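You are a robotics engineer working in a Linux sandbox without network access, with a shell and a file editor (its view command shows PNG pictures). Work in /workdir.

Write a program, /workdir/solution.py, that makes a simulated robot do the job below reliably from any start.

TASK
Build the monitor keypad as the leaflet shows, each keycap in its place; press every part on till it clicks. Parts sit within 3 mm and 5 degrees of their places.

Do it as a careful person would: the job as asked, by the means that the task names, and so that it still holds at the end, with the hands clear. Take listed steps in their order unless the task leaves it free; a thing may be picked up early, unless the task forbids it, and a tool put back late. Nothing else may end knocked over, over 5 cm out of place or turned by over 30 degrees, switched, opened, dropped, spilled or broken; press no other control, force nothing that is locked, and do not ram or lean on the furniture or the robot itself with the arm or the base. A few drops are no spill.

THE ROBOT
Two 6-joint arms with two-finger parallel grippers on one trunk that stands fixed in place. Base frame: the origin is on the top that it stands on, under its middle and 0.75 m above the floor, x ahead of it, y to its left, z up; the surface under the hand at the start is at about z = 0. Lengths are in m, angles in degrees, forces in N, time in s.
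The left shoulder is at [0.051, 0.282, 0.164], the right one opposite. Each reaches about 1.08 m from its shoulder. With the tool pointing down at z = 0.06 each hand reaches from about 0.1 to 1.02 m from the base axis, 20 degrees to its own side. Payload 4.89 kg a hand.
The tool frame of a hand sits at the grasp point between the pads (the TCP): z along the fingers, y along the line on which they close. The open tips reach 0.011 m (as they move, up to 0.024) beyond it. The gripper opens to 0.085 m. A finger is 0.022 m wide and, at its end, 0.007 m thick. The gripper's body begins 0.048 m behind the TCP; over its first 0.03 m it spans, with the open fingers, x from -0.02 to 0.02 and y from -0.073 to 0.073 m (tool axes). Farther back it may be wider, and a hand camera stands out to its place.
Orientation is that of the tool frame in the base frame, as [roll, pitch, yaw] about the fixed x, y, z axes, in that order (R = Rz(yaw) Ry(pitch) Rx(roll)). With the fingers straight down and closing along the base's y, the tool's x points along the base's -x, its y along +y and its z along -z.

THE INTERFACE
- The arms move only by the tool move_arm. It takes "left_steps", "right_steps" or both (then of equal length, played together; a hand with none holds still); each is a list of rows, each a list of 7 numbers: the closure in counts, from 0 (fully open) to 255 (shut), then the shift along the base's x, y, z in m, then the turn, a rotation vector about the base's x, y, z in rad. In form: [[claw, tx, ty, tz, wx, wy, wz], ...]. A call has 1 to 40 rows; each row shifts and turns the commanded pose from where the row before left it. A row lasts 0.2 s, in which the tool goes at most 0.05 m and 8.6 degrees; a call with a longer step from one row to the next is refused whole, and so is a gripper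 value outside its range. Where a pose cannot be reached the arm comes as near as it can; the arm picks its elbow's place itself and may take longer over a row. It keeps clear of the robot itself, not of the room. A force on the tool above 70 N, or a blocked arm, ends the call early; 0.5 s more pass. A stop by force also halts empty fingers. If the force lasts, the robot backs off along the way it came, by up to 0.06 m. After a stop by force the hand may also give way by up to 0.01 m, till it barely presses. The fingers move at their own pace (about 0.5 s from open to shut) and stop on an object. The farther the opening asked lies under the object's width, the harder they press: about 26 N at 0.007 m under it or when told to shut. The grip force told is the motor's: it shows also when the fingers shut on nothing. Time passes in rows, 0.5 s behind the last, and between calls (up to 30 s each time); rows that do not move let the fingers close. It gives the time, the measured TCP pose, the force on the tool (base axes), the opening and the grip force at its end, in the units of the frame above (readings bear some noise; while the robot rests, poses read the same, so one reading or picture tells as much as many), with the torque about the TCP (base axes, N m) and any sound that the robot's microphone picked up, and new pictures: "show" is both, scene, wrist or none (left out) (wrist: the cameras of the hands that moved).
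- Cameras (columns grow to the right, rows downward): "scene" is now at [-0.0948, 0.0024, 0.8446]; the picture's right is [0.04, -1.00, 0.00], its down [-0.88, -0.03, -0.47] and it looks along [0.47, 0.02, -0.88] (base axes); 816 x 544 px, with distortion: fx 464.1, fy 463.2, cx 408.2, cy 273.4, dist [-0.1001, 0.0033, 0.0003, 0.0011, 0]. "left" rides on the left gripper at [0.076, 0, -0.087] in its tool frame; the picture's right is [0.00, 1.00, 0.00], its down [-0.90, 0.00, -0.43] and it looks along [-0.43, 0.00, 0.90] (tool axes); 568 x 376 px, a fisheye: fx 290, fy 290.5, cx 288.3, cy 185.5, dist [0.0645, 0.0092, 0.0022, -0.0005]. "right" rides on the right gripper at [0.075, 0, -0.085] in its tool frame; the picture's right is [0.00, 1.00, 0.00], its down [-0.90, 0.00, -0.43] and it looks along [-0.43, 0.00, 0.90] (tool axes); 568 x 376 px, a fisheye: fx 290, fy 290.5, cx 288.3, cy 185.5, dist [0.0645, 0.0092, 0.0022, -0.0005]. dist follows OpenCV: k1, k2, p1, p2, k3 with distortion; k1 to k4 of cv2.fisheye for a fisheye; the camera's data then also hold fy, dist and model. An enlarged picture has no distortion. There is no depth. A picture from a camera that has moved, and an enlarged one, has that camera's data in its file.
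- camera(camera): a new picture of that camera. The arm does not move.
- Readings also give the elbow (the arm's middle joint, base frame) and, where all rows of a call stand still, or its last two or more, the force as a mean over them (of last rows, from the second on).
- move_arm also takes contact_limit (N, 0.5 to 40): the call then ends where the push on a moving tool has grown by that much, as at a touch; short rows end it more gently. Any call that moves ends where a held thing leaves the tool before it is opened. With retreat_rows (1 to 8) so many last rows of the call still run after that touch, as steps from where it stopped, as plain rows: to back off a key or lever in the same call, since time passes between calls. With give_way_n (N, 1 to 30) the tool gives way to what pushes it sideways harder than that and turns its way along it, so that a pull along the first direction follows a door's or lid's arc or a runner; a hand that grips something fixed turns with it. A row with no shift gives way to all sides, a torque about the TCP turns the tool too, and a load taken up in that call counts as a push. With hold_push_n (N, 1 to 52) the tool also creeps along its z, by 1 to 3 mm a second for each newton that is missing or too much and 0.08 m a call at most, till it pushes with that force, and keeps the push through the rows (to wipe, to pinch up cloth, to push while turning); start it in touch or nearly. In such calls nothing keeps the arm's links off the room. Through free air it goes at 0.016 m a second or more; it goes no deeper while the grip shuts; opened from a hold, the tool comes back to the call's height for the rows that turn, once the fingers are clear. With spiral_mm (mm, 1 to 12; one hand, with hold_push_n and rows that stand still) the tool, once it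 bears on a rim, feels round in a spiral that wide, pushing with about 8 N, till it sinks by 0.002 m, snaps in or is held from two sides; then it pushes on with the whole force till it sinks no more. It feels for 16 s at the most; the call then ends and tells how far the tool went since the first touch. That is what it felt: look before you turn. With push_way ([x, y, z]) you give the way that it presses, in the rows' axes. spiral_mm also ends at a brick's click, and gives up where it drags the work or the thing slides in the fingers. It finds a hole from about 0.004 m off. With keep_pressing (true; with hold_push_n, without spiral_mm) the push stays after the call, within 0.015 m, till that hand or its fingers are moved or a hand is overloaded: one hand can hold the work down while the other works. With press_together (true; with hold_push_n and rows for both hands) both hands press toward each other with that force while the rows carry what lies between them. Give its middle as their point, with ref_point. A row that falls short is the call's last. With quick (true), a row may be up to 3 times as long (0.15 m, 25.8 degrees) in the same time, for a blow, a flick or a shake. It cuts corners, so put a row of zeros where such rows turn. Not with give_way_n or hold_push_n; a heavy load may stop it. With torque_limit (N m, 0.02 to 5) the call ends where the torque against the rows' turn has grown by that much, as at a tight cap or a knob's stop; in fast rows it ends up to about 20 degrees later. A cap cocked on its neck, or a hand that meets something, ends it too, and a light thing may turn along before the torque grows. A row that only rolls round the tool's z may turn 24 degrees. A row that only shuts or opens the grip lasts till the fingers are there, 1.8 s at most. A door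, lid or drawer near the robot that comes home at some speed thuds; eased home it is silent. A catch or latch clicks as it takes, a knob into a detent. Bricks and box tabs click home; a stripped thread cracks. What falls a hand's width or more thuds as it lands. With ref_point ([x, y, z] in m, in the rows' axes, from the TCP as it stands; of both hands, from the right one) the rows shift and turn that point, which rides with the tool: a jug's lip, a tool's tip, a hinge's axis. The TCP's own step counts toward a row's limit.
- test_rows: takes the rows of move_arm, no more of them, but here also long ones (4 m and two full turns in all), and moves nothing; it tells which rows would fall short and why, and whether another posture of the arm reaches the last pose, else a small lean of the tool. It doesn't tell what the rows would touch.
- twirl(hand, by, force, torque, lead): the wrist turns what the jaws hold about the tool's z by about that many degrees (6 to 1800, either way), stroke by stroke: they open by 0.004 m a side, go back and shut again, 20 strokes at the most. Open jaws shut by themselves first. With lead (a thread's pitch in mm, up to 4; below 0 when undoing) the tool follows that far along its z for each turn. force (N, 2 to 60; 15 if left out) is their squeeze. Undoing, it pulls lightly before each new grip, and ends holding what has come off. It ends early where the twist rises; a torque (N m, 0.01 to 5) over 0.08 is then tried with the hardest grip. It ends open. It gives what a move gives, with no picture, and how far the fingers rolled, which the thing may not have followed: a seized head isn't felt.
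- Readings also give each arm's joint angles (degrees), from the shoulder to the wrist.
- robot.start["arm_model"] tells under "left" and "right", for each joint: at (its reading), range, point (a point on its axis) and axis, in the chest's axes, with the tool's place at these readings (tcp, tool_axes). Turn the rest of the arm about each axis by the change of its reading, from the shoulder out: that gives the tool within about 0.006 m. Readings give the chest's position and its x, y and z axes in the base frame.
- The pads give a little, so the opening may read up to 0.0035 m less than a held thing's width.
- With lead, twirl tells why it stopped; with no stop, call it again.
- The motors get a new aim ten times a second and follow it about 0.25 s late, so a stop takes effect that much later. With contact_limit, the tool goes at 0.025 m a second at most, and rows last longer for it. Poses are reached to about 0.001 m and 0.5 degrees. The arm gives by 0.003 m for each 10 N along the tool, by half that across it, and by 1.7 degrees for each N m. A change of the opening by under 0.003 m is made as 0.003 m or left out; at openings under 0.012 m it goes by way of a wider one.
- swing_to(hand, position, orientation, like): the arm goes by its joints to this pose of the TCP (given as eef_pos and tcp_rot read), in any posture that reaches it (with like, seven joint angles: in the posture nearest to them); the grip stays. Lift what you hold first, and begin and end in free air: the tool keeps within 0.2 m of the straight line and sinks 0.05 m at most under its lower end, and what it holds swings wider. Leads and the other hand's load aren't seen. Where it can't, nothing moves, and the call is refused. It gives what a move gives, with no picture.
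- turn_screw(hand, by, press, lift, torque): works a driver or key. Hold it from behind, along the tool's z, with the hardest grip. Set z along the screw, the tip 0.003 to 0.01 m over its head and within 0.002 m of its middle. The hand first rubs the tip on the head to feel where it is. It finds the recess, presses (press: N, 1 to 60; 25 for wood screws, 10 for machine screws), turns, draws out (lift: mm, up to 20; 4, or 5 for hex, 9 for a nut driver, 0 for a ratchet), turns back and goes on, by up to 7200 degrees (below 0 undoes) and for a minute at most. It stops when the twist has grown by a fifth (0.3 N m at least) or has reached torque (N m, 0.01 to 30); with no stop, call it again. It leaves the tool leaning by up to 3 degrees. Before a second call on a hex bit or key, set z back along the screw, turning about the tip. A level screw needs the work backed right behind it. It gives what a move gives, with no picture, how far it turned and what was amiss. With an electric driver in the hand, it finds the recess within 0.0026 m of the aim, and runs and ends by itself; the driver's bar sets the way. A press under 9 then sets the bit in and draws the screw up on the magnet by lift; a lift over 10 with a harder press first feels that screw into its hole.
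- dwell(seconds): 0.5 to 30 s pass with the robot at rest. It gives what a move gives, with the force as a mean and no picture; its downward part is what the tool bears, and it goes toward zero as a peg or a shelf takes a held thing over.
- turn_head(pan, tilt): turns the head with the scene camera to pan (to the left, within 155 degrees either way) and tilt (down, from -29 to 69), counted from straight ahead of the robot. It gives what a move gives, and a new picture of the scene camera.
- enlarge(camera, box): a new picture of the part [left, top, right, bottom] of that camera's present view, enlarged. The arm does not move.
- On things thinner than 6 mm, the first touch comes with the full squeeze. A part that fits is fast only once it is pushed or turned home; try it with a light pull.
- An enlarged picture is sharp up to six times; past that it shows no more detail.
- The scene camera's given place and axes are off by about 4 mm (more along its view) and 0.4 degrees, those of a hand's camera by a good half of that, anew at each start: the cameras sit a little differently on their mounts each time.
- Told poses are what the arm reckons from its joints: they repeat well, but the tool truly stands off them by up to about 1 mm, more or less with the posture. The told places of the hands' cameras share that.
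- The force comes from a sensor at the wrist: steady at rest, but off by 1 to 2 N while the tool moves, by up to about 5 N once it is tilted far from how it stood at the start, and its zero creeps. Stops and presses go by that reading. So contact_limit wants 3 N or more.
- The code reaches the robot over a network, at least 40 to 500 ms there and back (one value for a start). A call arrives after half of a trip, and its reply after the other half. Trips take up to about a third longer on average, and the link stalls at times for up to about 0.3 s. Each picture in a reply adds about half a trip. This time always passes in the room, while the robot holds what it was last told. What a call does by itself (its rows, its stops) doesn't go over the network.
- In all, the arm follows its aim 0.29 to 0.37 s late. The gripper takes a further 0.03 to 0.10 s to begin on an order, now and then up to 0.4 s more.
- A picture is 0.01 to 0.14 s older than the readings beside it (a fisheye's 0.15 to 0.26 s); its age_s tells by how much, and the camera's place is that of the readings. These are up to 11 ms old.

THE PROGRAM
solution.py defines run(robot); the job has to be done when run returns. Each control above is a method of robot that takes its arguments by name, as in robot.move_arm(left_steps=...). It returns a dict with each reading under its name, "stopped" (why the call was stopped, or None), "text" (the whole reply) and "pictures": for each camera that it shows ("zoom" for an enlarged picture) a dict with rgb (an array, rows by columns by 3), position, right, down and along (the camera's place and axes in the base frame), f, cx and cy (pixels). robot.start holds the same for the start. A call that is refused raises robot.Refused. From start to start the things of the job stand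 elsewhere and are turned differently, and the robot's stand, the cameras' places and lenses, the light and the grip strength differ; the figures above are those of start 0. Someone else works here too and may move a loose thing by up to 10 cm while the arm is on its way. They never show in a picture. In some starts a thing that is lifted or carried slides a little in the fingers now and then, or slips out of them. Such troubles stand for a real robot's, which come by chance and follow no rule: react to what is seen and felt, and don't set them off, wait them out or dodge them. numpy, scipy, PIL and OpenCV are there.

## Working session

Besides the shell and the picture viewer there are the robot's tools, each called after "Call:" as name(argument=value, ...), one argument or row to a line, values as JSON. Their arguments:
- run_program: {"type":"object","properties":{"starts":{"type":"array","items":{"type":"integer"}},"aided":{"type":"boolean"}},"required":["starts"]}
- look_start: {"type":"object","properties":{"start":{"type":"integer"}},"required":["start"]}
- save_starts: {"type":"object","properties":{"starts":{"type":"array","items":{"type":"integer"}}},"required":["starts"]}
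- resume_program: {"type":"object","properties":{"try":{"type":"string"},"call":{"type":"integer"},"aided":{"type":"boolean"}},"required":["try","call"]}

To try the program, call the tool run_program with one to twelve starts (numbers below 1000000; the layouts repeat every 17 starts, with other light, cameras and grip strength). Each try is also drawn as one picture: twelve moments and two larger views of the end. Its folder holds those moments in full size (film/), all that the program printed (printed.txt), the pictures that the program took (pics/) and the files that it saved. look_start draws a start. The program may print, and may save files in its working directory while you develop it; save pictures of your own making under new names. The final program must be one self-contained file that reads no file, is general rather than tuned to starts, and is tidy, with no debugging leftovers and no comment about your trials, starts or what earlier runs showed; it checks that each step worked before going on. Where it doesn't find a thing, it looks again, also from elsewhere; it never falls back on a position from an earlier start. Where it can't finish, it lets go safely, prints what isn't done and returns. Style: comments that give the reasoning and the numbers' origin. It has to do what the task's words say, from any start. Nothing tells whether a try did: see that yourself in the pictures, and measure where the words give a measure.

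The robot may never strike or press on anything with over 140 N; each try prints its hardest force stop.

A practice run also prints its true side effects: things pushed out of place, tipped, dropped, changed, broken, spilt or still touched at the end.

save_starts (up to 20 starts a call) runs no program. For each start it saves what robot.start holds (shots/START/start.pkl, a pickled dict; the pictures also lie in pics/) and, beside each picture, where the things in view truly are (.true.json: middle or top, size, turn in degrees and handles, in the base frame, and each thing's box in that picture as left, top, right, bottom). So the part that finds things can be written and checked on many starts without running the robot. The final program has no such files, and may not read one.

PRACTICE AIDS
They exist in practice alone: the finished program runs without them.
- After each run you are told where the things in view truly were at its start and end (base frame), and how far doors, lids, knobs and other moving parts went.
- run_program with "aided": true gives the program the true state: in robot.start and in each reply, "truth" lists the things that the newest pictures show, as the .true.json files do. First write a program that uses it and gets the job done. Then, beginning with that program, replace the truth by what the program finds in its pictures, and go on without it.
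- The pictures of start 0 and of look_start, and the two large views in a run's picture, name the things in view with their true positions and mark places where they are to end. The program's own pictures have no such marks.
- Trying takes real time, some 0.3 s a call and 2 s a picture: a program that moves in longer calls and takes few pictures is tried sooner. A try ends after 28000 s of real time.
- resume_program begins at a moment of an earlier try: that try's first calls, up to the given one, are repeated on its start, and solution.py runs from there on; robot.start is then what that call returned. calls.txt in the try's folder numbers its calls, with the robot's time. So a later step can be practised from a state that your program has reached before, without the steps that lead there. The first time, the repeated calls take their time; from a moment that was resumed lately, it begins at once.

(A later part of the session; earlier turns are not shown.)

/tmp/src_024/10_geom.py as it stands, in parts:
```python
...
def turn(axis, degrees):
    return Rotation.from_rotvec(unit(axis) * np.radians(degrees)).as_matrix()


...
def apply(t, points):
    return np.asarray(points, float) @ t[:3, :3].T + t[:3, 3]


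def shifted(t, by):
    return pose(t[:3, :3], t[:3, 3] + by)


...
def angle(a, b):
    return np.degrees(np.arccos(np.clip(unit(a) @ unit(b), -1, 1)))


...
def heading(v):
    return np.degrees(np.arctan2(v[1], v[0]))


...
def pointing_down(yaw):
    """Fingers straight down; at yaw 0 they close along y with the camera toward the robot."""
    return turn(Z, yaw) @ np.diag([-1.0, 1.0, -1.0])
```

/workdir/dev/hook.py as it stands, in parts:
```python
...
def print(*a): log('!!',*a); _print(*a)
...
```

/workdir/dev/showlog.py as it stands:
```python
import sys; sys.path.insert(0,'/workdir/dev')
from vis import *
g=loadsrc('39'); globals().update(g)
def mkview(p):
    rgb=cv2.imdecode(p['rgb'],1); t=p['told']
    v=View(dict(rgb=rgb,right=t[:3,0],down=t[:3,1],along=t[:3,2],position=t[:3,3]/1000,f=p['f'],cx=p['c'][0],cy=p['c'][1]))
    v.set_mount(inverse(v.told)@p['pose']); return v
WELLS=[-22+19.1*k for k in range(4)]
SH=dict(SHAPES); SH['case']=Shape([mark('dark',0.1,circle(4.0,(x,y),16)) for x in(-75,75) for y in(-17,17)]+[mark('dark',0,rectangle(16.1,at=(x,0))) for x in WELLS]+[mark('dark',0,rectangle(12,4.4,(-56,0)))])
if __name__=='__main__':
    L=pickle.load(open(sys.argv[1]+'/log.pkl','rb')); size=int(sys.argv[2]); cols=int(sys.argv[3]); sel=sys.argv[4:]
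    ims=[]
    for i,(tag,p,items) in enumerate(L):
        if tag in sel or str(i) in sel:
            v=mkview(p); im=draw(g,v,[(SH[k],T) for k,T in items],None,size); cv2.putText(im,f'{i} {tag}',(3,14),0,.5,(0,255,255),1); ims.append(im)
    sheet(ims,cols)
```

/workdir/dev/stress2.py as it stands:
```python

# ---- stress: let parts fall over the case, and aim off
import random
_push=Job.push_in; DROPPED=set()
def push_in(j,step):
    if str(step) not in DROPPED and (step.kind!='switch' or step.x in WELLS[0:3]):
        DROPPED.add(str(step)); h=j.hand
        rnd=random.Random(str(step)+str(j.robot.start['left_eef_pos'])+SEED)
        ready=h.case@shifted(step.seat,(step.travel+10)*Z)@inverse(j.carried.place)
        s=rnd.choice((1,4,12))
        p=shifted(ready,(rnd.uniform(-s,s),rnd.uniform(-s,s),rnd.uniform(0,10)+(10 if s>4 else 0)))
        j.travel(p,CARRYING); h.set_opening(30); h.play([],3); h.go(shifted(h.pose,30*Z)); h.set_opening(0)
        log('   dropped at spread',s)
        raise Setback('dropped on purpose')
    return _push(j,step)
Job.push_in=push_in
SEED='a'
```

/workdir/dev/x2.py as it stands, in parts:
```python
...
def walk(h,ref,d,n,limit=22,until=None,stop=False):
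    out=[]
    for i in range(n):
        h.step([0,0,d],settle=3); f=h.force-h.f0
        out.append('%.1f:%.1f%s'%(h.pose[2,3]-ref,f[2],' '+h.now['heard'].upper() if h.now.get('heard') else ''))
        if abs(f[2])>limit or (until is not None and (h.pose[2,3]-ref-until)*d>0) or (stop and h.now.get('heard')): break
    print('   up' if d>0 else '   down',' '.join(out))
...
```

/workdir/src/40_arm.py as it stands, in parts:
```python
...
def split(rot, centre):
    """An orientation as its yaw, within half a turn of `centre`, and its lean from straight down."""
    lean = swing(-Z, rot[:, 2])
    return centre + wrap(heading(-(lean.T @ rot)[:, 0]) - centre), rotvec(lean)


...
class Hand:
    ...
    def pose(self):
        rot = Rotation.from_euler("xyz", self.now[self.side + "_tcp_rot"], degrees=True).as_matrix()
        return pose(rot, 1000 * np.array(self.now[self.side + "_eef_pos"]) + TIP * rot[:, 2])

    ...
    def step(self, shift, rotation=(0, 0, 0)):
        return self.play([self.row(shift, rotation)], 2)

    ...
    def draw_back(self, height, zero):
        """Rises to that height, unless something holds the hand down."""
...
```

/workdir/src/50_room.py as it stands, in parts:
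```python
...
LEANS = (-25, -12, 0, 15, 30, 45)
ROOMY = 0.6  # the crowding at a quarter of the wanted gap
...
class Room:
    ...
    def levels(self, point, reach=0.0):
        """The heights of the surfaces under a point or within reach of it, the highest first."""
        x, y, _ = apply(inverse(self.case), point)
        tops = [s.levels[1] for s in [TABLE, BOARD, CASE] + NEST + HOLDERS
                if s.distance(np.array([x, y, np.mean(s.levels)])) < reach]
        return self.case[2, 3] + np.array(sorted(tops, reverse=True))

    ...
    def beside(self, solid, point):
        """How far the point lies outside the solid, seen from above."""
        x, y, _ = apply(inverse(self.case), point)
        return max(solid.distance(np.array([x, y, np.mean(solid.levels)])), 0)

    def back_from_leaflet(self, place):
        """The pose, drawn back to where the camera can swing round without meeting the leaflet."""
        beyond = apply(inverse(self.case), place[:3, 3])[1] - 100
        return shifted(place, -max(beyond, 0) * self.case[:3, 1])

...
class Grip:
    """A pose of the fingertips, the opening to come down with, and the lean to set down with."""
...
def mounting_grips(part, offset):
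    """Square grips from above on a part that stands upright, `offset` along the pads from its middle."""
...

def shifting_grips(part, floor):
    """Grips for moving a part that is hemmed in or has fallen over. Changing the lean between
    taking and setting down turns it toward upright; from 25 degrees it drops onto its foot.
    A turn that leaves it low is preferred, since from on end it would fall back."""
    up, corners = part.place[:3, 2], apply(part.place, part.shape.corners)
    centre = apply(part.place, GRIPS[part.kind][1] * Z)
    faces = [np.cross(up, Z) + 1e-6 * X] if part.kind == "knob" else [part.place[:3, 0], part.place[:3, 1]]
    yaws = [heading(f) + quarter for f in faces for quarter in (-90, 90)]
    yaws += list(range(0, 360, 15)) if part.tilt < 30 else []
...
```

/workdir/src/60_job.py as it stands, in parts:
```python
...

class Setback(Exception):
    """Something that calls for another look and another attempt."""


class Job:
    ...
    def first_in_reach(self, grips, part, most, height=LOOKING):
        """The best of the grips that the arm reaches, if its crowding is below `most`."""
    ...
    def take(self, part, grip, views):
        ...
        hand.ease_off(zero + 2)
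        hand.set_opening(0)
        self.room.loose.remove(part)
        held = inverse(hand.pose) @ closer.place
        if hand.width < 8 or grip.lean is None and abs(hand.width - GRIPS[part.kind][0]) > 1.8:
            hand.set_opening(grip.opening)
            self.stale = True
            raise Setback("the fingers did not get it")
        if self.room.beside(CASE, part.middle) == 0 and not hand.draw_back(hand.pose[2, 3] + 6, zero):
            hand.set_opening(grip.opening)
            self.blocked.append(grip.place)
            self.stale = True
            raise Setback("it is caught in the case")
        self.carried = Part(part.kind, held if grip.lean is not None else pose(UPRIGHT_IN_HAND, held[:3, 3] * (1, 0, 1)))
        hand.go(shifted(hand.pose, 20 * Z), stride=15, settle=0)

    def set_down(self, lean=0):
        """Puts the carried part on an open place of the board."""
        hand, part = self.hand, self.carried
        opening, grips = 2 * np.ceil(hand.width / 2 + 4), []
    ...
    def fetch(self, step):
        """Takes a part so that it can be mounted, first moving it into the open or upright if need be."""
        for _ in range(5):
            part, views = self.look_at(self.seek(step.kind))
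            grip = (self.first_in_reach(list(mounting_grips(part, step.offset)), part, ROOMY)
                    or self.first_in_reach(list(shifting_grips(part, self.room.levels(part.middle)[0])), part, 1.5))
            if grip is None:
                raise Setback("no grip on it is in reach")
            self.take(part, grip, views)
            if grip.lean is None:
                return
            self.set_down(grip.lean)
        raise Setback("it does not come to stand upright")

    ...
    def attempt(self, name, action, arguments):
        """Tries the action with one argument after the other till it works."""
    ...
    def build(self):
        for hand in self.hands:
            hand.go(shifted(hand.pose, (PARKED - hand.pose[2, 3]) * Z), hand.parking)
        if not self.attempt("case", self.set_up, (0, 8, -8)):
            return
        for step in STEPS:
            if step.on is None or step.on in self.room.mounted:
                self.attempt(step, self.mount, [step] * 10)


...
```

```bash
cd /workdir; python3 - <<'E'
p='src/50_room.py'; s=open(p).read()
a=s.index('def shifting_grips')
s=s[:a]+'''def shifting_grips(part, floor, on_case):
    """Grips for moving a part that is hemmed in or has fallen over. Changing the lean between
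    taking and setting down turns it toward upright; from 25 degrees it drops onto its foot.
    A turn that leaves it low is preferred, since from on end it would fall back. On the case,
    where a part may be stuck in a well, a sure hold counts for more than the turn."""
    up, corners = part.place[:3, 2], apply(part.place, part.shape.corners)
    centre = apply(part.place, GRIPS[part.kind][1] * Z)
    faces = [np.cross(up, Z) + 1e-6 * X] if part.kind == "knob" else [part.place[:3, 0], part.place[:3, 1]]
    faces += [up] if on_case else []
    yaws = [heading(f) + quarter for f in faces for quarter in (-90, 90)]
    yaws += list(range(0, 360, 15)) if part.tilt < 30 or on_case else []
    for yaw, lean, offset in itertools.product(yaws, LEANS, (0, -4, 4, -7, 7, -10, 10)):
        rot = pointing_down(yaw) @ turn(Y, lean)
        line = rot[:, 1]
        askew = min(min(angle(f, line), angle(f, -line)) for f in faces)
        askew *= part.kind != "knob" or part.tilt > 30
        tilt = np.degrees(np.arctan2(np.cross(up, Z) @ line, up[2])) * (abs(up @ line) < 0.8)
        wanted = tilt if part.kind == "display" else tilt - np.clip(tilt, -10, 10)
        last_lean = np.clip(lean + wanted, LEANS[0], LEANS[-1]) if abs(tilt) > 3 else lean
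        spin = turn(line, last_lean - lean)
        # The tips go as far past the middle of the gripped faces as the floor allows, both times.
        depth = 4.0
        for now, below in ((rot, max(corners[:, 2].min(), floor) - centre[2]),
                           (spin @ rot, ((corners - centre) @ spin[2]).min())):
            room = -below - 0.6 + offset * now[2, 0] - 11 * abs(now[2, 0])
            depth = min(depth, room / -now[2, 2])
        if depth < -0.7:
            continue
        span = (corners - centre) @ line
        left_over = max(angle(spin @ up, Z) - (0 if part.kind == "display" else 15), 0)
        cost = (left_over / (160 if on_case else 40) + askew / 30 + (abs(lean) + abs(last_lean)) / 200
                + abs(offset) / 30 - depth / 20 + np.ptp(corners @ spin[2]) / 30)
        at = centre + offset * rot[:, 0] + depth * rot[:, 2] + line * (span.min() + span.max()) / 2
        yield Grip(pose(rot, at), 2 * np.ceil(np.ptp(span) / 2 + 2.5), cost, last_lean)
'''
old='''    def back_from_leaflet('''
new='''    def on_case(self, part):
        return self.beside(CASE, part.middle) == 0

    def back_from_leaflet('''
s=s.replace(old,new)
open(p,'w').write(s)

p='src/60_job.py'; s=open(p).read()
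old="""            grip = (self.first_in_reach(list(mounting_grips(part, step.offset)), part, ROOMY)
                    or self.first_in_reach(list(shifting_grips(part, self.room.levels(part.middle)[0])), part, 1.5))
"""
new="""            floor, on_case = self.room.levels(part.middle)[0], self.room.on_case(part)
            grip = (self.first_in_reach(list(mounting_grips(part, step.offset)), part, ROOMY)
                    or self.first_in_reach(list(shifting_grips(part, floor, on_case)), part, 1.5))
"""
assert old in s; s=s.replace(old,new)
old="""        if self.room.beside(CASE, part.middle) == 0 and not hand.draw_back("""
new="""        if self.room.on_case(part) and not hand.draw_back("""
assert old in s; s=s.replace(old,new)
old="""        hand.go(shifted(hand.pose, 20 * Z), stride=15, settle=0)

    def set_down"""
new="""        hand.go(shifted(hand.pose, 20 * Z), stride=15, settle=0)
        if hand.width < 8:
            raise Setback("it slipped out of the fingers")

    def set_down"""
assert old in s; s=s.replace(old,new)
old="""                self.attempt(step, self.mount, [step] * 10)
"""
new="""                late = max(hand.now["time_s"] for hand in self.hands) > PATIENCE
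                self.attempt(step, self.mount, [step] * (2 if late else 10))
"""
assert old in s; s=s.replace(old,new)
old="""

class Setback"""
new="""PATIENCE = 4000.0               # seconds after which steps get fewer attempts; the job takes about 900


class Setback"""
assert old in s; s=s.replace(old,new,1)
open(p,'w').write(s)
E
sed -n 1,14p src/60_job.py; cat src/*.py dev/hook.py dev/stress2.py > solution.py; python3 -c "import ast;ast.parse(open('solution.py').read())"; grep -h "ended at\|cpu" runs/024*/printed.txt | head; tail -n1 runs/024*/calls.txt
```

```text
# ---------------------------------------------------------------- the job

LOOKING, CARRYING = 85.0, 60.0  # heights of the fingertips; the finished keypad is 43 mm high
UPRIGHT_IN_HAND = pointing_down(0)
SEEN = 0.06                     # the least merit of a part seen from close by; true ones have 0.12 to 0.45
DEPTH_BIAS = 0.7                # parts of known height look this much higher, as their edges bloom
PATIENCE = 4000.0               # seconds after which steps get fewer attempts; the job takes about 900


class Setback(Exception):
    """Something that calls for another look and another attempt."""

cpu 99 s
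cpu 58 s
cpu 97 s
cpu 98 s
cpu 210 s
cpu 74 s
==> runs/024_start22/calls.txt <==
1040 1616.2 s move_arm

==> runs/024_start24/calls.txt <==
493 730.7 s move_arm

==> runs/024_start27/calls.txt <==
594 926.4 s move_arm

==> runs/024_start46/calls.txt <==
635 1088.1 s move_arm

==> runs/024_start48/calls.txt <==
604 1053.7 s move_arm

==> runs/024_start49/calls.txt <==
596 886.0 s move_arm
```

```bash
cd /workdir; cat src/*.py > /tmp/final.py; python3 - <<'E'
import re,ast,collections
s=open('/tmp/final.py').read()
t=ast.parse(s)
names=set()
for n in ast.walk(t):
    if isinstance(n,(ast.FunctionDef,ast.ClassDef)): names.add(n.name)
    if isinstance(n,ast.Attribute) and isinstance(n.ctx,ast.Store): names.add(n.attr)
    if isinstance(n,ast.Name) and isinstance(n.ctx,ast.Store): names.add(n.id)
    if isinstance(n,ast.alias): names.add(n.name)
    if isinstance(n,ast.arg): names.add(n.arg)
for n in sorted(names):
    if len(re.findall(r'\b'+n+r'\b',s))<2: print('unused',n)
for i,l in enumerate(s.split('\n')):
    if len(l)>116: print(i+1,len(l),l.strip()[:70])
E
python3 -m pyflakes /tmp/final.py 2>&1 | head; nproc
```

```text
unused __str__
unused numpy
201 119 *[("dim yellow", rectangle(1.7, 0.8, (3.7, 0)) @ turn(Z, a)[:2, :2]) f
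438 122 return [np.float32(np.clip(np.log(density(colours, *PART_COLOURS[n]) /
476 117 total = sum(cv2.matchTemplate(m, np.float32(labels == i + 1), cv2.TM_C
774 119 if self.force[2] - zero >= force or self.clicks > clicks or self.pose[
1087 119 zoom = self.robot.enlarge(camera="scene", box=[int(v) for v in (*(pixe
1200 117 if self.room.crowding([Grip(above, 86)])[0] < ROOMY and hand.reaches(*
1219 122 near = next((p for p in around if p.kind == part.kind and p.merit > 0.
1225 118 rivals = [p for p in around if p.kind != found.kind and p.fit > found.
1285 121 self.carried = Part(part.kind, held if grip.lean is not None else pose
1342 118 fits.append(fit_edges([view], part.shape, guess, (1.6, 1.0, 0.6, 0.5),
1362 122 return pose(twist([0, 0, 0, roll, pitch - np.clip(pitch, -3, 3), 0])[:
1451 122 print(f"{step}: it has clicked, but sits {np.linalg.norm(off[:3, 3]):.
python3.13: No module named pyflakes
2
```

Call:
run_program(
  starts=[1,9,12,14],
  aided=true,
)

```text
start 1: the program ran to its end; ended at 2431 s after 1276 calls; force stops 0; side effects: none; picture: runs/034_start1/film.png
truly, at the start (base frame, m): black key switch middle [0.414, 0.246, 0.015], turned 111.0 degrees; black key switch middle [0.379, -0.062, 0.015], turned 45.0 degrees; black key switch middle [0.249, -0.1, 0.015], turned 103.0 degrees; black key switch middle [0.446, -0.065, 0.015], turned -100.0 degrees; yellow keycap middle [0.248, -0.268, 0.012], turned -16.0 degrees; blue keycap middle [0.283, 0.061, 0.012], turned 158.0 degrees; green keycap middle [0.413, -0.314, 0.012], turned 135.0 degrees; red keycap middle [0.337, -0.205, 0.012], turned 149.0 degrees; blue display module middle [0.249, 0.012, 0.015], turned 54.0 degrees; black volume knob middle [0.287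, -0.297, 0.015], turned -71.0 degrees; leaflet middle [0.596, -0.055, 0.133], turned -90.0 degrees; bezel clips carton middle [0.638, 0.295, 0.021], turned -96.0 degrees; grey keypad case middle [0.328, -0.055, 0.022], turned -90.0 degrees; green kit board middle [0.328, -0.055, 0.008], turned -90.0 degrees; feet carton middle [0.638, -0.485, 0.025], turned -83.0 degrees; hinges carton middle [0.628, 0.415, 0.026], turned -93.0 degrees
truly, at the end (base frame, m): black key switch middle [0.328, -0.072, 0.026], turned -180.0 degrees; black key switch middle [0.328, -0.053, 0.026], turned 90.0 degrees; black key switch middle [0.328, -0.091, 0.026], turned -180.0 degrees; black key switch middle [0.328, -0.033, 0.026], turned 90.0 degrees; yellow keycap middle [0.328, -0.033, 0.036], turned 0.0 degrees; blue keycap middle [0.328, -0.053, 0.036], turned -90.0 degrees; green keycap middle [0.328, -0.071, 0.036], turned -89.0 degrees; red keycap middle [0.328, -0.091, 0.036], turned 0.0 degrees; blue display module middle [0.328, 0.001, 0.027], turned 90.0 degrees; black volume knob middle [0.328, -0.118, 0.035], turned -9.0 degrees; yellow cloth middle [0.354, 0.372, 0.022], its own corners [[0.244, 0.341, 0.001], [0.368, 0.335, 0.001], [0.398, 0.453, 0.001], [0.325, 0.318, 0.022]], 18% lying open; hinges carton middle [0.628, 0.415, 0.026], turned -93.0 degrees; bezel clips carton middle [0.638, 0.295, 0.021], turned -96.0 degrees; feet carton middle [0.638, -0.485, 0.025], turned -83.0 degrees; leaflet middle [0.596, -0.055, 0.133], turned -90.0 degrees; ribbons carton middle [0.618, -0.605, 0.025], turned -88.0 degrees
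switch at key 1: dropped on purpose
switch at key 2: dropped on purpose
switch at key 2: it is caught in the case
switch at key 2: it is caught in the case
switch at key 2: it is caught in the case
switch at key 3: it has moved
switch at key 3: dropped on purpose
display: dropped on purpose
yellow keycap at key 1: dropped on purpose
blue keycap at key 2: dropped on purpose
green keycap at key 3: dropped on purpose
green keycap at key 3: stopped on the way: stopped in row 3 (right hand): the held thing left the tool; the commanded pose is now the measured one
green keycap at key 3: the fingers did not get it
green keycap at key 3: stopped on the way: stopped in row 22 (right hand): the held thing left the tool; the commanded pose is now the measured one
red keycap at key 4: dropped on purpose
knob: dropped on purpose
knob: stopped on the way: stopped in row 13 (right hand): the held thing left the tool; the commanded pose is now the measured one
The keypad is built.
cpu 449 s

start 9: the program ran to its end; ended at 2386 s after 1177 calls; force stops 0; side effects: none; picture: runs/034_start9/film.png
truly, at the start (base frame, m): black key switch middle [0.409, 0.304, 0.015], turned 161.0 degrees; black key switch middle [0.379, 0.001, 0.015], turned 2.0 degrees; black key switch middle [0.124, 0.234, 0.015], turned -126.0 degrees; black key switch middle [0.412, 0.009, 0.015], turned 119.0 degrees; yellow keycap middle [0.225, -0.201, 0.012], turned -83.0 degrees; blue keycap middle [0.413, -0.052, 0.012], turned 91.0 degrees; green keycap middle [0.317, -0.256, 0.012], turned 111.0 degrees; red keycap middle [0.293, 0.155, 0.012], turned -157.0 degrees; blue display module middle [0.157, 0.083, 0.015], turned 112.0 degrees; black volume knob middle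 [0.274, -0.253, 0.015], turned -96.0 degrees; leaflet middle [0.546, 0.045, 0.133], turned -90.0 degrees; bezel clips carton middle [0.588, 0.395, 0.021], turned -96.0 degrees; feet carton middle [0.588, -0.385, 0.025], turned -83.0 degrees; hinges carton middle [0.578, 0.515, 0.026], turned -93.0 degrees; ribbons carton middle [0.568, -0.505, 0.025], turned -88.0 degrees; yellow cloth middle [0.304, 0.472, 0.022], its own corners [[0.194, 0.441, 0.001], [0.318, 0.435, 0.001], [0.348, 0.552, 0.001], [0.275, 0.418, 0.022]], 18% lying open
truly, at the end (base frame, m): black key switch middle [0.279, 0.028, 0.026], turned 90.0 degrees; black key switch middle [0.279, 0.066, 0.026], turned 90.0 degrees; black key switch middle [0.279, 0.009, 0.026], turned 180.0 degrees; yellow keycap middle [0.279, 0.066, 0.035], turned 180.0 degrees; blue keycap middle [0.279, 0.047, 0.036], turned 0.0 degrees; green keycap middle [0.279, 0.028, 0.035], turned -90.0 degrees; red keycap middle [0.279, 0.009, 0.036], turned 90.0 degrees; blue display module middle [0.279, 0.101, 0.027], turned 90.0 degrees; black volume knob middle [0.279, -0.018, 0.035], turned 62.0 degrees; feet carton middle [0.588, -0.385, 0.025], turned -83.0 degrees; bezel clips carton middle [0.588, 0.395, 0.021], turned -96.0 degrees; ribbons carton middle [0.568, -0.505, 0.025], turned -88.0 degrees; yellow cloth middle [0.304, 0.472, 0.022], its own corners [[0.194, 0.441, 0.001], [0.318, 0.435, 0.001], [0.348, 0.552, 0.001], [0.275, 0.418, 0.022]], 18% lying open; hinges carton middle [0.578, 0.515, 0.026], turned -93.0 degrees; leaflet middle [0.546, 0.045, 0.133], turned -90.0 degrees
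switch at key 1: dropped on purpose
switch at key 2: the fingers did not get it
switch at key 2: dropped on purpose
switch at key 3: dropped on purpose
display: dropped on purpose
yellow keycap at key 1: dropped on purpose
blue keycap at key 2: dropped on purpose
green keycap at key 3: dropped on purpose
red keycap at key 4: dropped on purpose
knob: dropped on purpose
The keypad is built.
cpu 290 s

start 12: the program ran to its end; ended at 2813 s after 1543 calls; force stops 0; side effects: none; picture: runs/034_start12/film.png
truly, at the start (base frame, m): black key switch middle [0.305, 0.333, 0.015], turned -68.0 degrees; black key switch middle [0.304, 0.192, 0.015], turned 22.0 degrees; black key switch middle [0.222, 0.143, 0.015], turned -80.0 degrees; black key switch middle [0.379, 0.132, 0.015], turned 61.0 degrees; yellow keycap middle [0.262, -0.178, 0.012], turned 163.0 degrees; blue keycap middle [0.377, 0.049, 0.012], turned -1.0 degrees; green keycap middle [0.376, -0.271, 0.012], turned 134.0 degrees; red keycap middle [0.475, 0.063, 0.012], turned 26.0 degrees; blue display module middle [0.261, 0.004, 0.015], turned 117.0 degrees; black volume knob middle [0.239, -0.231, 0.015], turned 105.0 degrees; leaflet middle [0.596, 0.045, 0.133], turned -90.0 degrees; feet carton middle [0.638, -0.385, 0.025], turned -83.0 degrees; bezel clips carton middle [0.638, 0.395, 0.021], turned -96.0 degrees; ribbons carton middle [0.618, -0.505, 0.025], turned -88.0 degrees; grey keypad case middle [0.328, 0.045, 0.022], turned -90.0 degrees; green kit board middle [0.328, 0.045, 0.008], turned -90.0 degrees
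truly, at the end (base frame, m): black key switch middle [0.328, 0.047, 0.026], turned -180.0 degrees; black key switch middle [0.328, 0.066, 0.026], turned 0.0 degrees; black key switch middle [0.329, 0.009, 0.026], turned -90.0 degrees; black key switch middle [0.329, 0.028, 0.025], turned 90.0 degrees; yellow keycap middle [0.328, 0.066, 0.036], turned -90.0 degrees; blue keycap middle [0.329, 0.047, 0.036], turned 90.0 degrees; green keycap middle [0.329, 0.028, 0.034], turned 93.0 degrees; red keycap middle [0.329, 0.009, 0.036], turned 90.0 degrees; blue display module middle [0.328, 0.101, 0.027], turned -90.0 degrees; black volume knob middle [0.329, -0.019, 0.035], turned -73.0 degrees; yellow cloth middle [0.354, 0.472, 0.022], its own corners [[0.244, 0.441, 0.001], [0.368, 0.435, 0.001], [0.398, 0.552, 0.001], [0.325, 0.418, 0.022]], 18% lying open; feet carton middle [0.638, -0.385, 0.025], turned -83.0 degrees; bezel clips carton middle [0.638, 0.395, 0.021], turned -96.0 degrees; ribbons carton middle [0.618, -0.505, 0.025], turned -88.0 degrees; hinges carton middle [0.628, 0.515, 0.026], turned -93.0 degrees; leaflet middle [0.596, 0.045, 0.133], turned -90.0 degrees
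switch at key 1: dropped on purpose
switch at key 2: dropped on purpose
switch at key 3: dropped on purpose
switch at key 4: it has moved
display: dropped on purpose
yellow keycap at key 1: dropped on purpose
yellow keycap at key 1: it is not where it was seen
yellow keycap at key 1: it is not where it was seen
yellow keycap at key 1: it is not where it was seen
yellow keycap at key 1: it is not where it was seen
blue keycap at key 2: dropped on purpose
green keycap at key 3: dropped on purpose
green keycap at key 3: it did not click into its place
green keycap at key 3: it is not where it was seen
red keycap at key 4: dropped on purpose
red keycap at key 4: it is not where it was seen
red keycap at key 4: it is not where it was seen
red keycap at key 4: it is not where it was seen
knob: dropped on purpose
The keypad is built.
cpu 625 s

start 14: the program ran to its end; ended at 2084 s after 1207 calls; force stops 0; side effects: none; picture: runs/034_start14/film.png
truly, at the start (base frame, m): black key switch middle [0.372, 0.226, 0.015], turned -11.0 degrees; black key switch middle [0.327, 0.141, 0.015], turned -105.0 degrees; black key switch middle [0.216, 0.031, 0.015], turned -73.0 degrees; black key switch middle [0.236, 0.115, 0.015], turned 43.0 degrees; yellow keycap middle [0.195, -0.27, 0.012], turned 16.0 degrees; blue keycap middle [0.266, -0.159, 0.012], turned -172.0 degrees; green keycap middle [0.309, -0.271, 0.012], turned -72.0 degrees; red keycap middle [0.398, -0.177, 0.012], turned -31.0 degrees; blue display module middle [0.203, 0.156, 0.015], turned 88.0 degrees; black volume knob middle [0.244, -0.249, 0.015], turned 123.0 degrees; leaflet middle [0.546, -0.005, 0.133], turned -90.0 degrees; feet carton middle [0.588, -0.435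, 0.025], turned -83.0 degrees; bezel clips carton middle [0.588, 0.345, 0.021], turned -96.0 degrees; grey keypad case middle [0.278, -0.005, 0.022], turned -90.0 degrees; green kit board middle [0.278, -0.005, 0.008], turned -90.0 degrees; ribbons carton middle [0.568, -0.555, 0.025], turned -88.0 degrees
truly, at the end (base frame, m): black key switch middle [0.278, -0.021, 0.027], turned 90.0 degrees; black key switch middle [0.278, -0.04, 0.026], turned -90.0 degrees; black key switch middle [0.278, -0.002, 0.026], turned 0.0 degrees; black key switch middle [0.278, 0.017, 0.026], turned 0.0 degrees; yellow keycap middle [0.278, 0.017, 0.035], turned -89.0 degrees; blue keycap middle [0.278, -0.002, 0.035], turned -90.0 degrees; green keycap middle [0.278, -0.021, 0.036], turned -91.0 degrees; red keycap middle [0.278, -0.04, 0.035], turned 0.0 degrees; blue display module middle [0.278, 0.051, 0.027], turned -90.0 degrees; black volume knob middle [0.278, -0.068, 0.035], turned -84.0 degrees; bezel clips carton middle [0.588, 0.345, 0.021], turned -96.0 degrees; feet carton middle [0.588, -0.435, 0.025], turned -83.0 degrees; hinges carton middle [0.578, 0.465, 0.026], turned -93.0 degrees; yellow cloth middle [0.304, 0.422, 0.022], its own corners [[0.194, 0.391, 0.001], [0.318, 0.385, 0.001], [0.348, 0.502, 0.001], [0.275, 0.368, 0.022]], 18% lying open; ribbons carton middle [0.568, -0.555, 0.025], turned -88.0 degrees
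switch at key 1: dropped on purpose
switch at key 2: dropped on purpose
switch at key 2: stopped on the way: stopped in row 14 (right hand): the held thing left the tool; the commanded pose is now the measured one
switch at key 3: stopped on the way: stopped in row 16 (left hand): the held thing left the tool; the commanded pose is now the measured one
switch at key 3: stopped on the way: stopped in row 8 (left hand): the held thing left the tool; the commanded pose is now the measured one
display: dropped on purpose
yellow keycap at key 1: dropped on purpose
blue keycap at key 2: dropped on purpose
green keycap at key 3: dropped on purpose
red keycap at key 4: dropped on purpose
knob: dropped on purpose
The keypad is built.
cpu 326 s
```

```bash
cd /workdir; grep -n "green keycap" runs/034_start12/log.txt | head -1; awk '/== green/,/== red/' runs/034_start12/log.txt | cut -c1-330; echo; awk '/== yellow/,/== blue/' runs/034_start12/log.txt | cut -c1-300 | head -50
```

```text
160:== green keycap at key 3 picture 244
== green keycap at key 3 picture 244
   right sees green [ 376.  -271.    11.4] tilt 0 fit 1.25 merit 0.16 off [-4.3 -2. ]
   took w 18.5 crowd 0.00 held [-2.1  0.   0.6] close fit 1.31 0.16 settle [ 0.4  0.4 -0.9] tilt 0.7
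   dropped at spread 4
!! green keycap at key 3: dropped on purpose
== green keycap at key 3 picture 247
survey t=1939 re(479,65)0.39 gr(256,10)0.29 kn(243,-229)0.25 heaps 4
   after the look at the case: 
   left sees green [251.7   8.5  11.7] tilt 0 fit 1.26 merit 0.13 off [-0.   0.3]
   took w 17.9 crowd 0.00 held [-1.8  0.   0.4] close fit 1.23 0.07 settle [ 0.2 -0.3 -0.5] tilt 0.9
   in hand d [-1.9 -0.1  1. ] rot [ 4.3  1.  -0.1] edges 0.73 w 17.9
   push 1.4:2 1.4:6
   tap -> 2.5 4.4:2 4.4:2 3.4:2 3.1:2 2.5:2 2.5:2
   inspect [ 0.  -0.3  4.4] [ 0.2 -0.4 -0.3] fit -0.00 merit 0.00
!! green keycap at key 3: it did not click into its place
== green keycap at key 3 picture 260
survey t=2112 gr(336,27)0.32 re(479,65)0.37 kn(243,-229)0.26 heaps 4
   after the look at the case: gr(336,27,33)0.32
!! green keycap at key 3: it is not where it was seen
== green keycap at key 3 picture 269
survey t=2156 gr(337,27)0.32 re(479,65)0.39 kn(243,-229)0.29 heaps 4
   after the look at the case: gr(337,27,33)0.32
   left sees green [330.1  24.8  37.6] tilt 18 fit 1.35 merit 0.17 off [-6.4 -1.8]
   shifting grip: yaw -90 lean 0 -> -7 cost 0.71 crowd 0.01 open 24
   took w 17.9 crowd 0.01 held [ 4.8 -0.6 -0.9] close fit 1.14 0.09 settle [ 0. -0.  0.] tilt 18.5
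   set down at [260.5 152.2  27.7]
   left sees green [256.8 154.5  11.7] tilt 0 fit 1.30 merit 0.15 off [-0.5 -0.2]
   took w 18.5 crowd 0.00 held [-2.1 -0.   0.6] close fit 1.27 0.10 settle [ 0.3 -0.1 -0.3] tilt 1.4
   in hand d [-1.  -0.1  0.4] rot [ 6.5  2.6 -0.4] edges 0.72 w 18.5
   push -1.4:3 -2.2:4(-2,1)
   tap -> -1.8 -0.7:3 1.7:-0* -1.8:2
   inspect [-0.4 -0.3 -2.7] [ 2.4 -0.8  1.9] fit 1.42 merit 0.28
== red keycap at key 4 picture 285

== yellow keycap at key 1 picture 125
   right sees yellow [ 262.1 -177.9   11.4] tilt 0 fit 1.48 merit 0.19 off [-4.5 -1.9]
   took w 17.9 crowd 0.00 held [ 2.2 -0.   1.1] close fit 1.38 0.11 settle [ 0.5 -0.2 -0.8] tilt 1.0
   dropped at spread 1
!! yellow keycap at key 1: dropped on purpose
== yellow keycap at key 1 picture 128
survey t=1308 ye(336,69)0.35 bl(381,51)0.38 gr(380,-269)0.35 re(479,65)0.37 kn(243,-229)0.26 heaps 4
   after the look at the case: bl(376,49,13)0.26 ye(336,69,30)0.35
!! yellow keycap at key 1: it is not where it was seen
== yellow keycap at key 1 picture 137
survey t=1406 ye(336,69)0.35 bl(381,51)0.38 re(479,65)0.39 gr(380,-269)0.36 kn(243,-229)0.26 heaps 4
   after the look at the case: ye(328,67,31)0.21 bl(376,49,12)0.09
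!! yellow keycap at key 1: it is not where it was seen
== yellow keycap at key 1 picture 146
survey t=1455 ye(336,69)0.34 bl(381,51)0.37 re(479,65)0.40 gr(380,-269)0.35 kn(243,-229)0.27 heaps 4
   after the look at the case: ye(328,67,32)0.17 bl(375,49,13)0.09
!! yellow keycap at key 1: it is not where it was seen
== yellow keycap at key 1 picture 155
survey t=1501 ye(336,69)0.35 bl(381,51)0.39 gr(380,-269)0.38 re(479,65)0.39 kn(243,-229)0.27 heaps 4
   after the look at the case: ye(328,67,31)0.18 bl(377,49,12)0.15
!! yellow keycap at key 1: it is not where it was seen
== yellow keycap at key 1 picture 188
survey t=1592 ye(336,69)0.35 bl(381,51)0.36 re(479,65)0.38 gr(380,-269)0.35 kn(243,-229)0.26 heaps 4
   after the look at the case: ye(328,67,31)0.20 bl(376,49,12)0.12
   right sees yellow [327.6  66.3  37.5] tilt 0 fit 1.52 merit 0.18 off [-0.7 -5.1]
   took w 17.9 crowd 0.01 held [1.9 0.  0.2] close fit 1.48 0.15 settle [-0.  0.  0.] tilt 1.1
   in hand d [-0.6  0.1  1.7] rot [0.9 3.2 0.7] edges 0.75 w 17.9
   push 0.8:2(-2,1) 0.8:4(-2,0)
   tap -> -0.8 1.1:4 3.2:-1* -0.8:2
   inspect [-0.4  0.4 -0.6] [-0.3  0.4 -0.1] fit 1.82 merit 0.38
== blue keycap at key 2 picture 225
```

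```bash
cd /workdir; grep -h "tap ->" runs/034_start*/log.txt | cut -c1-200; awk '/== red/,/== knob/' runs/034_start12/log.txt | cut -c1-300 | head -40
```

```text
   tap -> -1.0 1.5:2 1.4:5 3.2:-0* -1.0:2
   tap -> -0.9 1.7:5 4.3:-0* -0.9:2
   tap -> -0.7 1.2:3 2.8:-1* -0.7:2
   tap -> -0.5 1.7:2 1.6:5 3.9:-1*
   tap -> -0.8 1.1:4 3.2:-1* -0.8:2
   tap -> -0.9 1.6:2 3.5:-1*
   tap -> 2.5 4.4:2 4.4:2 3.4:2 3.1:2 2.5:2 2.5:2
   tap -> -1.8 -0.7:3 1.7:-0* -1.8:2
   tap -> -0.8 3.9:-2*
   tap -> -1.5 0.9:2 2.7:-0* -1.5:3
   tap -> -1.3 1.3:3 3.6:-1* -1.3:2 -1.3:2
   tap -> -0.8 2.2:3 2.2:3 5.1:-1* -0.8:3
   tap -> -1.3 1.2:2 3.0:-1* -1.3:2
   tap -> -1.1 1.3:3 1.2:4 1.2:4 1.4:2 4.0:0* -1.1:3
   tap -> -0.7 1.5:2 1.4:4 3.8:0* -0.7:2
   tap -> -1.3 1.3:3 1.3:3 2.5:1* -1.3:3
   tap -> -0.7 1.4:2 3.8:-1*
== red keycap at key 4 picture 285
   left sees red [474.8  63.2  11.7] tilt 0 fit 1.26 merit 0.16 off [-4.2 -1.6]
   took w 17.9 crowd 0.44 held [-1.9  0.   0.5] close fit 1.19 0.10 settle [ 0.5  0.2 -1.1] tilt 0.3
   dropped at spread 1
!! red keycap at key 4: dropped on purpose
== red keycap at key 4 picture 288
survey t=2350 re(337,11)0.34 kn(243,-229)0.26 heaps 4
   after the look at the case: re(337,11,30)0.34
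!! red keycap at key 4: it is not where it was seen
== red keycap at key 4 picture 297
survey t=2395 re(337,11)0.33 kn(243,-229)0.26 heaps 5
   after the look at the case: re(337,11,30)0.33
!! red keycap at key 4: it is not where it was seen
== red keycap at key 4 picture 306
survey t=2442 re(337,11)0.33 kn(243,-229)0.27 heaps 4
   after the look at the case: re(337,11,30)0.33
!! red keycap at key 4: it is not where it was seen
== red keycap at key 4 picture 315
survey t=2484 re(337,11)0.35 kn(243,-229)0.26 kn(162,-131)0.04 heaps 4
   after the look at the case: re(337,11,30)0.35
   right sees red [328.1   9.1  39.1] tilt 0 fit 1.45 merit 0.22 off [-0.4 -4.3]
   took w 17.9 crowd 0.37 held [-1.9  0.   0.4] close fit 1.32 0.14 settle [-0.2  0.   0. ] tilt 2.2
   in hand d [ 0.1  0.4 -0.3] rot [-1.3  2.1  0.4] edges 0.56 w 17.9
   push 3.3:3(2,1) 3.3:88 3.2:4(2,3) 3.2:4 3.2:3(2,-1) 3.2:4(2,1) 3.2:4(4,0) 3.1:4(2,1) 3.2:3 3.1:3 3.1:99 3.0:6(2,1) 3.0:6(2,1) 2.6:8(2,2)
   tap -> -0.8 3.9:-2*
   inspect [-0.1 -0.3  0. ] [ 0.6  1.5 -0.3] fit 1.74 merit 0.42
== knob picture 352
```

```bash
cd /workdir; for f in runs/02[2-9]*/log.txt runs/03*/log.txt; do grep -h -B1 "tap ->" $f | grep -v "^--" | paste - - | sed "s|^|$(basename $(dirname $f)) |" ; done | awk '{gsub(/[ \t]+/," "); print}' | cut -c1-210 > /tmp/taps.txt; wc -l /tmp/taps.txt; grep -v 'tap -> -[01]\.[0-9] [0-2]\.[0-9]:[0-9]\( [0-2]\.[0-9]:[0-9]\)* [0-9]\.[0-9]:-*[0-9]\*' /tmp/taps.txt; python3 dev/showlog.py runs/034_start12 400 4 256 257 258 259 281 282 283 284
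```

```text
119 /tmp/taps.txt
022_start40 push 5.9:3 5.5:5 5.2:6 4.9:8 3.9:9 3.5:10 3.1:11 2.6:13 1.4:13 1.4:14 1.4:18 1.4:19 1.3:22 tap -> 0.1 1.7:3 4.0:-0* 0.1:2
022_start43 push 6.7:2 6.2:3 5.3:5 5.1:6 4.6:9 4.5:10 3.5:11 3.1:11 2.4:13 2.1:14 1.8:16 1.8:21 1.8:24 tap -> 0.4 2.8:3 5.6:-0* 0.4:2
022_start43 push 0.8:2 -0.5:3 -0.7:5 tap -> -0.8 4.0:-1* -0.8:2
022_start45 push 2.2:2 2.1:5 tap -> -0.7 3.9:-1* -0.7:2
023_start45 push 1.6:2 1.4:5 tap -> -1.1 3.9:-1* -1.1:2
024_start22 push 4.1:3 3.7:4 3.2:6 3.2:7(1,2) 3.1:9 4.4:4 3.4:3 3.3:5 3.2:7 3.1:10(2,-1) 4.4:2 4.4:2 4.3:5(-2,-0) 4.1:8(-3,-0) 4.1:11(-5,-1) 3.4:3 3.3:5(-2,-1) 3.1:7(-2,-1) 3.0:10(-3,-2) tap -> 4.4 6.0:2 8.3:-1
024_start22 push 6.6:2(-2,-1) 6.4:5(-2,-2) 3.8:3(-4,0) 3.7:5 3.5:7 tap -> 3.6 5.2:2 7.7:-1* 3.6:2
024_start22 push 3.5:2 3.5:2 3.1:4 2.9:7(1,2) tap -> 2.5 4.4:2 6.2:-1* 2.5:2 2.5:2
024_start22 push 2.2:2 2.1:2 1.9:4 tap -> 1.5 3.4:5 5.7:-0* 1.5:2
024_start46 push 2.9:3 2.9:6 2.7:7 tap -> 3.2 5.0:2 5.0:3 4.9:3 4.1:2 4.1:3 4.1:3 3.8:2 3.2:2
025_start2 push 5.6:2(-2,1) 5.0:4(-3,1) 4.5:4(-3,1) 3.6:5(-3,1) 3.3:8(-3,1) 3.1:8(-3,2) 2.8:10(0,3) 2.0:11(-2,3) 1.7:12(1,4) 1.5:14(-2,4) 1.3:15(1,4) 0.3:16(-1,6) 0.2:18(-1,6) 0.2:21(-1,7) 0.2:23(-1,8) 0.3:2(-3
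025_start2 push 13.8:2 9.7:2 5.5:2 4.7:2 2.3:3 2.2:4 2.0:6 2.2:2(-0,4) tap -> -0.9 5.6:2 1.7:2 1.7:4 1.7:4 4.3:0* -0.9:4
025_start2 push 1.2:4 1.2:4 1.1:6 1.2:5 1.3:2(0,2) tap -> -1.0 6.6:2 5.6:2 2.4:2 1.8:3 1.7:4 1.7:5 1.9:3 4.0:2 0.3:4 0.4:2 2.4:0* 0.6:2 -1.0:3 -0.9:2
025_start2 push 14.8:2 3.8:2 2.9:2 2.0:3(0,2) 1.3:2 1.1:4 0.9:7(1,2) 1.9:2 tap -> -0.8 6.1:2 4.9:2 4.2:2 2.9:2 2.0:2 1.6:4 1.7:3 4.3:0* -0.6:2 -0.8:4 -0.7:2 12.5:2
032_start1 push 1.2:3 tap -> -1.0 3.1:-2*
034_start12 push 1.4:2 1.4:6 tap -> 2.5 4.4:2 4.4:2 3.4:2 3.1:2 2.5:2 2.5:2
034_start12 push -1.4:3 -2.2:4(-2,1) tap -> -1.8 -0.7:3 1.7:-0* -1.8:2
034_start12 push 3.3:3(2,1) 3.3:88 3.2:4(2,3) 3.2:4 3.2:3(2,-1) 3.2:4(2,1) 3.2:4(4,0) 3.1:4(2,1) 3.2:3 3.1:3 3.1:99 3.0:6(2,1) 3.0:6(2,1) 2.6:8(2,2) tap -> -0.8 3.9:-2*
```

View /tmp/a.png

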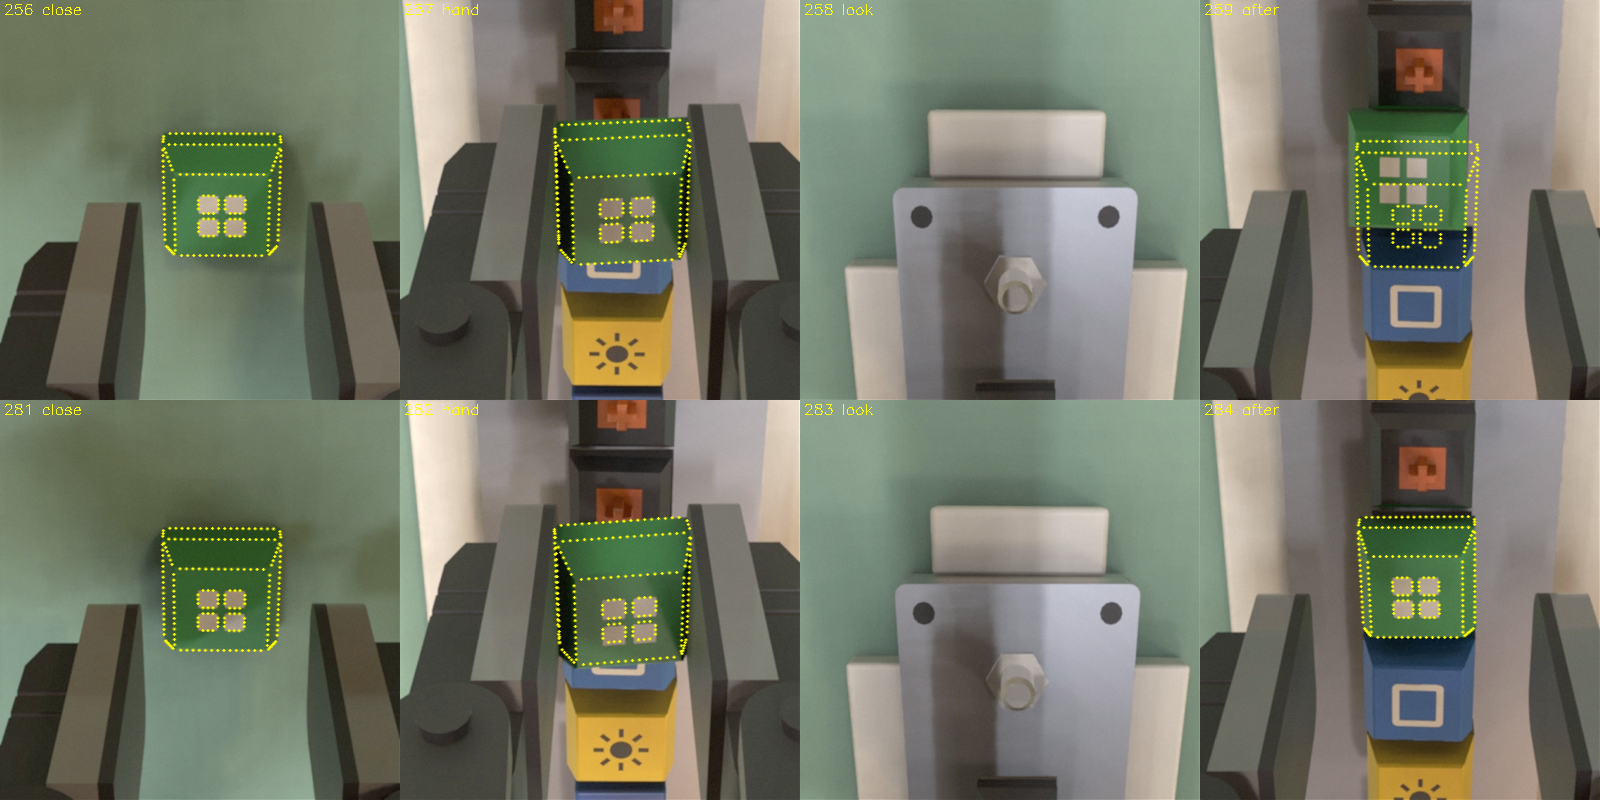

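```bash
cd /workdir; cat > dev/t6.py <<'E'
import re,glob
rows=[]
for f in sorted(glob.glob('runs/02[6-9]*/log.txt')+glob.glob('runs/03*/log.txt')):
    L=open(f).read().split('\n'); step=''
    for i,l in enumerate(L):
        if l.startswith('=='): step=l
        if 'tap ->' in l and 'keycap' in step:
            hands=[]
            j=i-2
            while 'in hand' in L[j]: hands.append(L[j]); j-=1
            if not hands: continue
            n=[float(x) for x in re.findall(r'-?\d+\.\d*',hands[0])]
            p=re.findall(r'(-?\d+\.\d):(-?\d+)',L[i-1]); t=re.findall(r'(-?\d+\.\d):(-?\d+)(\*?)',l.split('->')[1])
            if not p or not t or t[0][2]: continue
            c=[float(a) for a,b in p if 2<=int(b)<80]
            if not c: continue
            rows.append((n[2]+abs(n[3])*0.314,f[5:-8],step[3:9],n[:3],n[3],n[6],len(hands),c[-1],float(t[0][0])))
for r in sorted(rows):
    print('%.1f %-12s %s d %s roll %.1f edges %.2f n%d push %.1f touch %.1f  higher by %.1f'%(*r,r[-1]-r[-2]))
E
python3 dev/t6.py | awk 'NR<=8 || $1>0.6 || $NF>0.9 || $NF<-0.9'; python3 dev/t6.py | wc -l; python3 dev/t6.py | awk '{s+=$NF; q+=$NF*$NF; n++} END {print s/n, sqrt(q/n-s*s/n/n)}'
```

```text
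-0.3 034_start9   green  d [-0.3, 0.1, -0.7] roll -1.2 edges 0.67 n1 push 0.4 touch 1.3  higher by 0.9
-0.3 034_start1   green  d [0.1, 0.5, -1.6] roll -4.1 edges 0.76 n1 push 2.1 touch 1.2  higher by -0.9
-0.2 032_start7   blue k d [0.5, 0.0, -1.0] roll -2.4 edges 0.76 n1 push 2.6 touch 2.0  higher by -0.6
-0.2 031_start7   yellow d [0.4, -0.1, -1.4] roll -3.7 edges 0.70 n1 push 1.7 touch 2.2  higher by 0.5
-0.2 034_start14  red ke d [0.4, 0.0, -1.6] roll -4.4 edges 0.62 n1 push 1.5 touch 1.2  higher by -0.3
-0.2 034_start12  blue k d [0.3, -0.2, -0.8] roll 2.0 edges 0.58 n1 push 2.2 touch 1.6  higher by -0.6
-0.1 031_start3   yellow d [0.2, 0.2, -0.2] roll -0.2 edges 0.73 n1 push 1.0 touch 1.3  higher by 0.3
-0.1 032_start7   red ke d [-0.1, -0.4, -1.4] roll 4.1 edges 0.65 n1 push 1.5 touch 2.8  higher by 1.3
0.4 032_start5   red ke d [0.7, 0.3, -0.4] roll -2.4 edges 0.68 n1 push 2.1 touch 1.0  higher by -1.1
2.0 034_start12  yellow d [-0.6, 0.1, 1.7] roll 0.9 edges 0.75 n1 push 0.8 touch 1.1  higher by 0.3
2.0 031_start1   red ke d [-1.6, 0.0, 0.9] roll 3.5 edges 0.66 n1 push 0.5 touch 1.6  higher by 1.1
2.2 031_start5   red ke d [-0.9, 0.4, 0.8] roll -4.6 edges 0.62 n1 push 1.8 touch 1.4  higher by -0.4
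2.3 031_start3   green  d [-1.4, -0.1, 0.5] roll 5.6 edges 0.65 n1 push -1.0 touch 1.7  higher by 2.7
2.4 034_start12  green  d [-1.9, -0.1, 1.0] roll 4.3 edges 0.73 n1 push 1.4 touch 4.4  higher by 3.0
2.4 034_start1   red ke d [-0.3, -0.2, -1.0] roll 10.9 edges 0.71 n1 push 1.2 touch 1.7  higher by 0.5
2.4 034_start12  green  d [-1.0, -0.1, 0.4] roll 6.5 edges 0.72 n1 push -2.2 touch -0.7  higher by 1.5
2.5 032_start5   blue k d [-1.6, 0.2, 0.6] roll -6.0 edges 0.73 n1 push 0.7 touch 0.4  higher by -0.3
2.7 032_start5   green  d [-1.3, 0.2, 0.2] roll -8.1 edges 0.68 n1 push 1.5 touch 0.6  higher by -0.9
37
0.202703 0.856923
```

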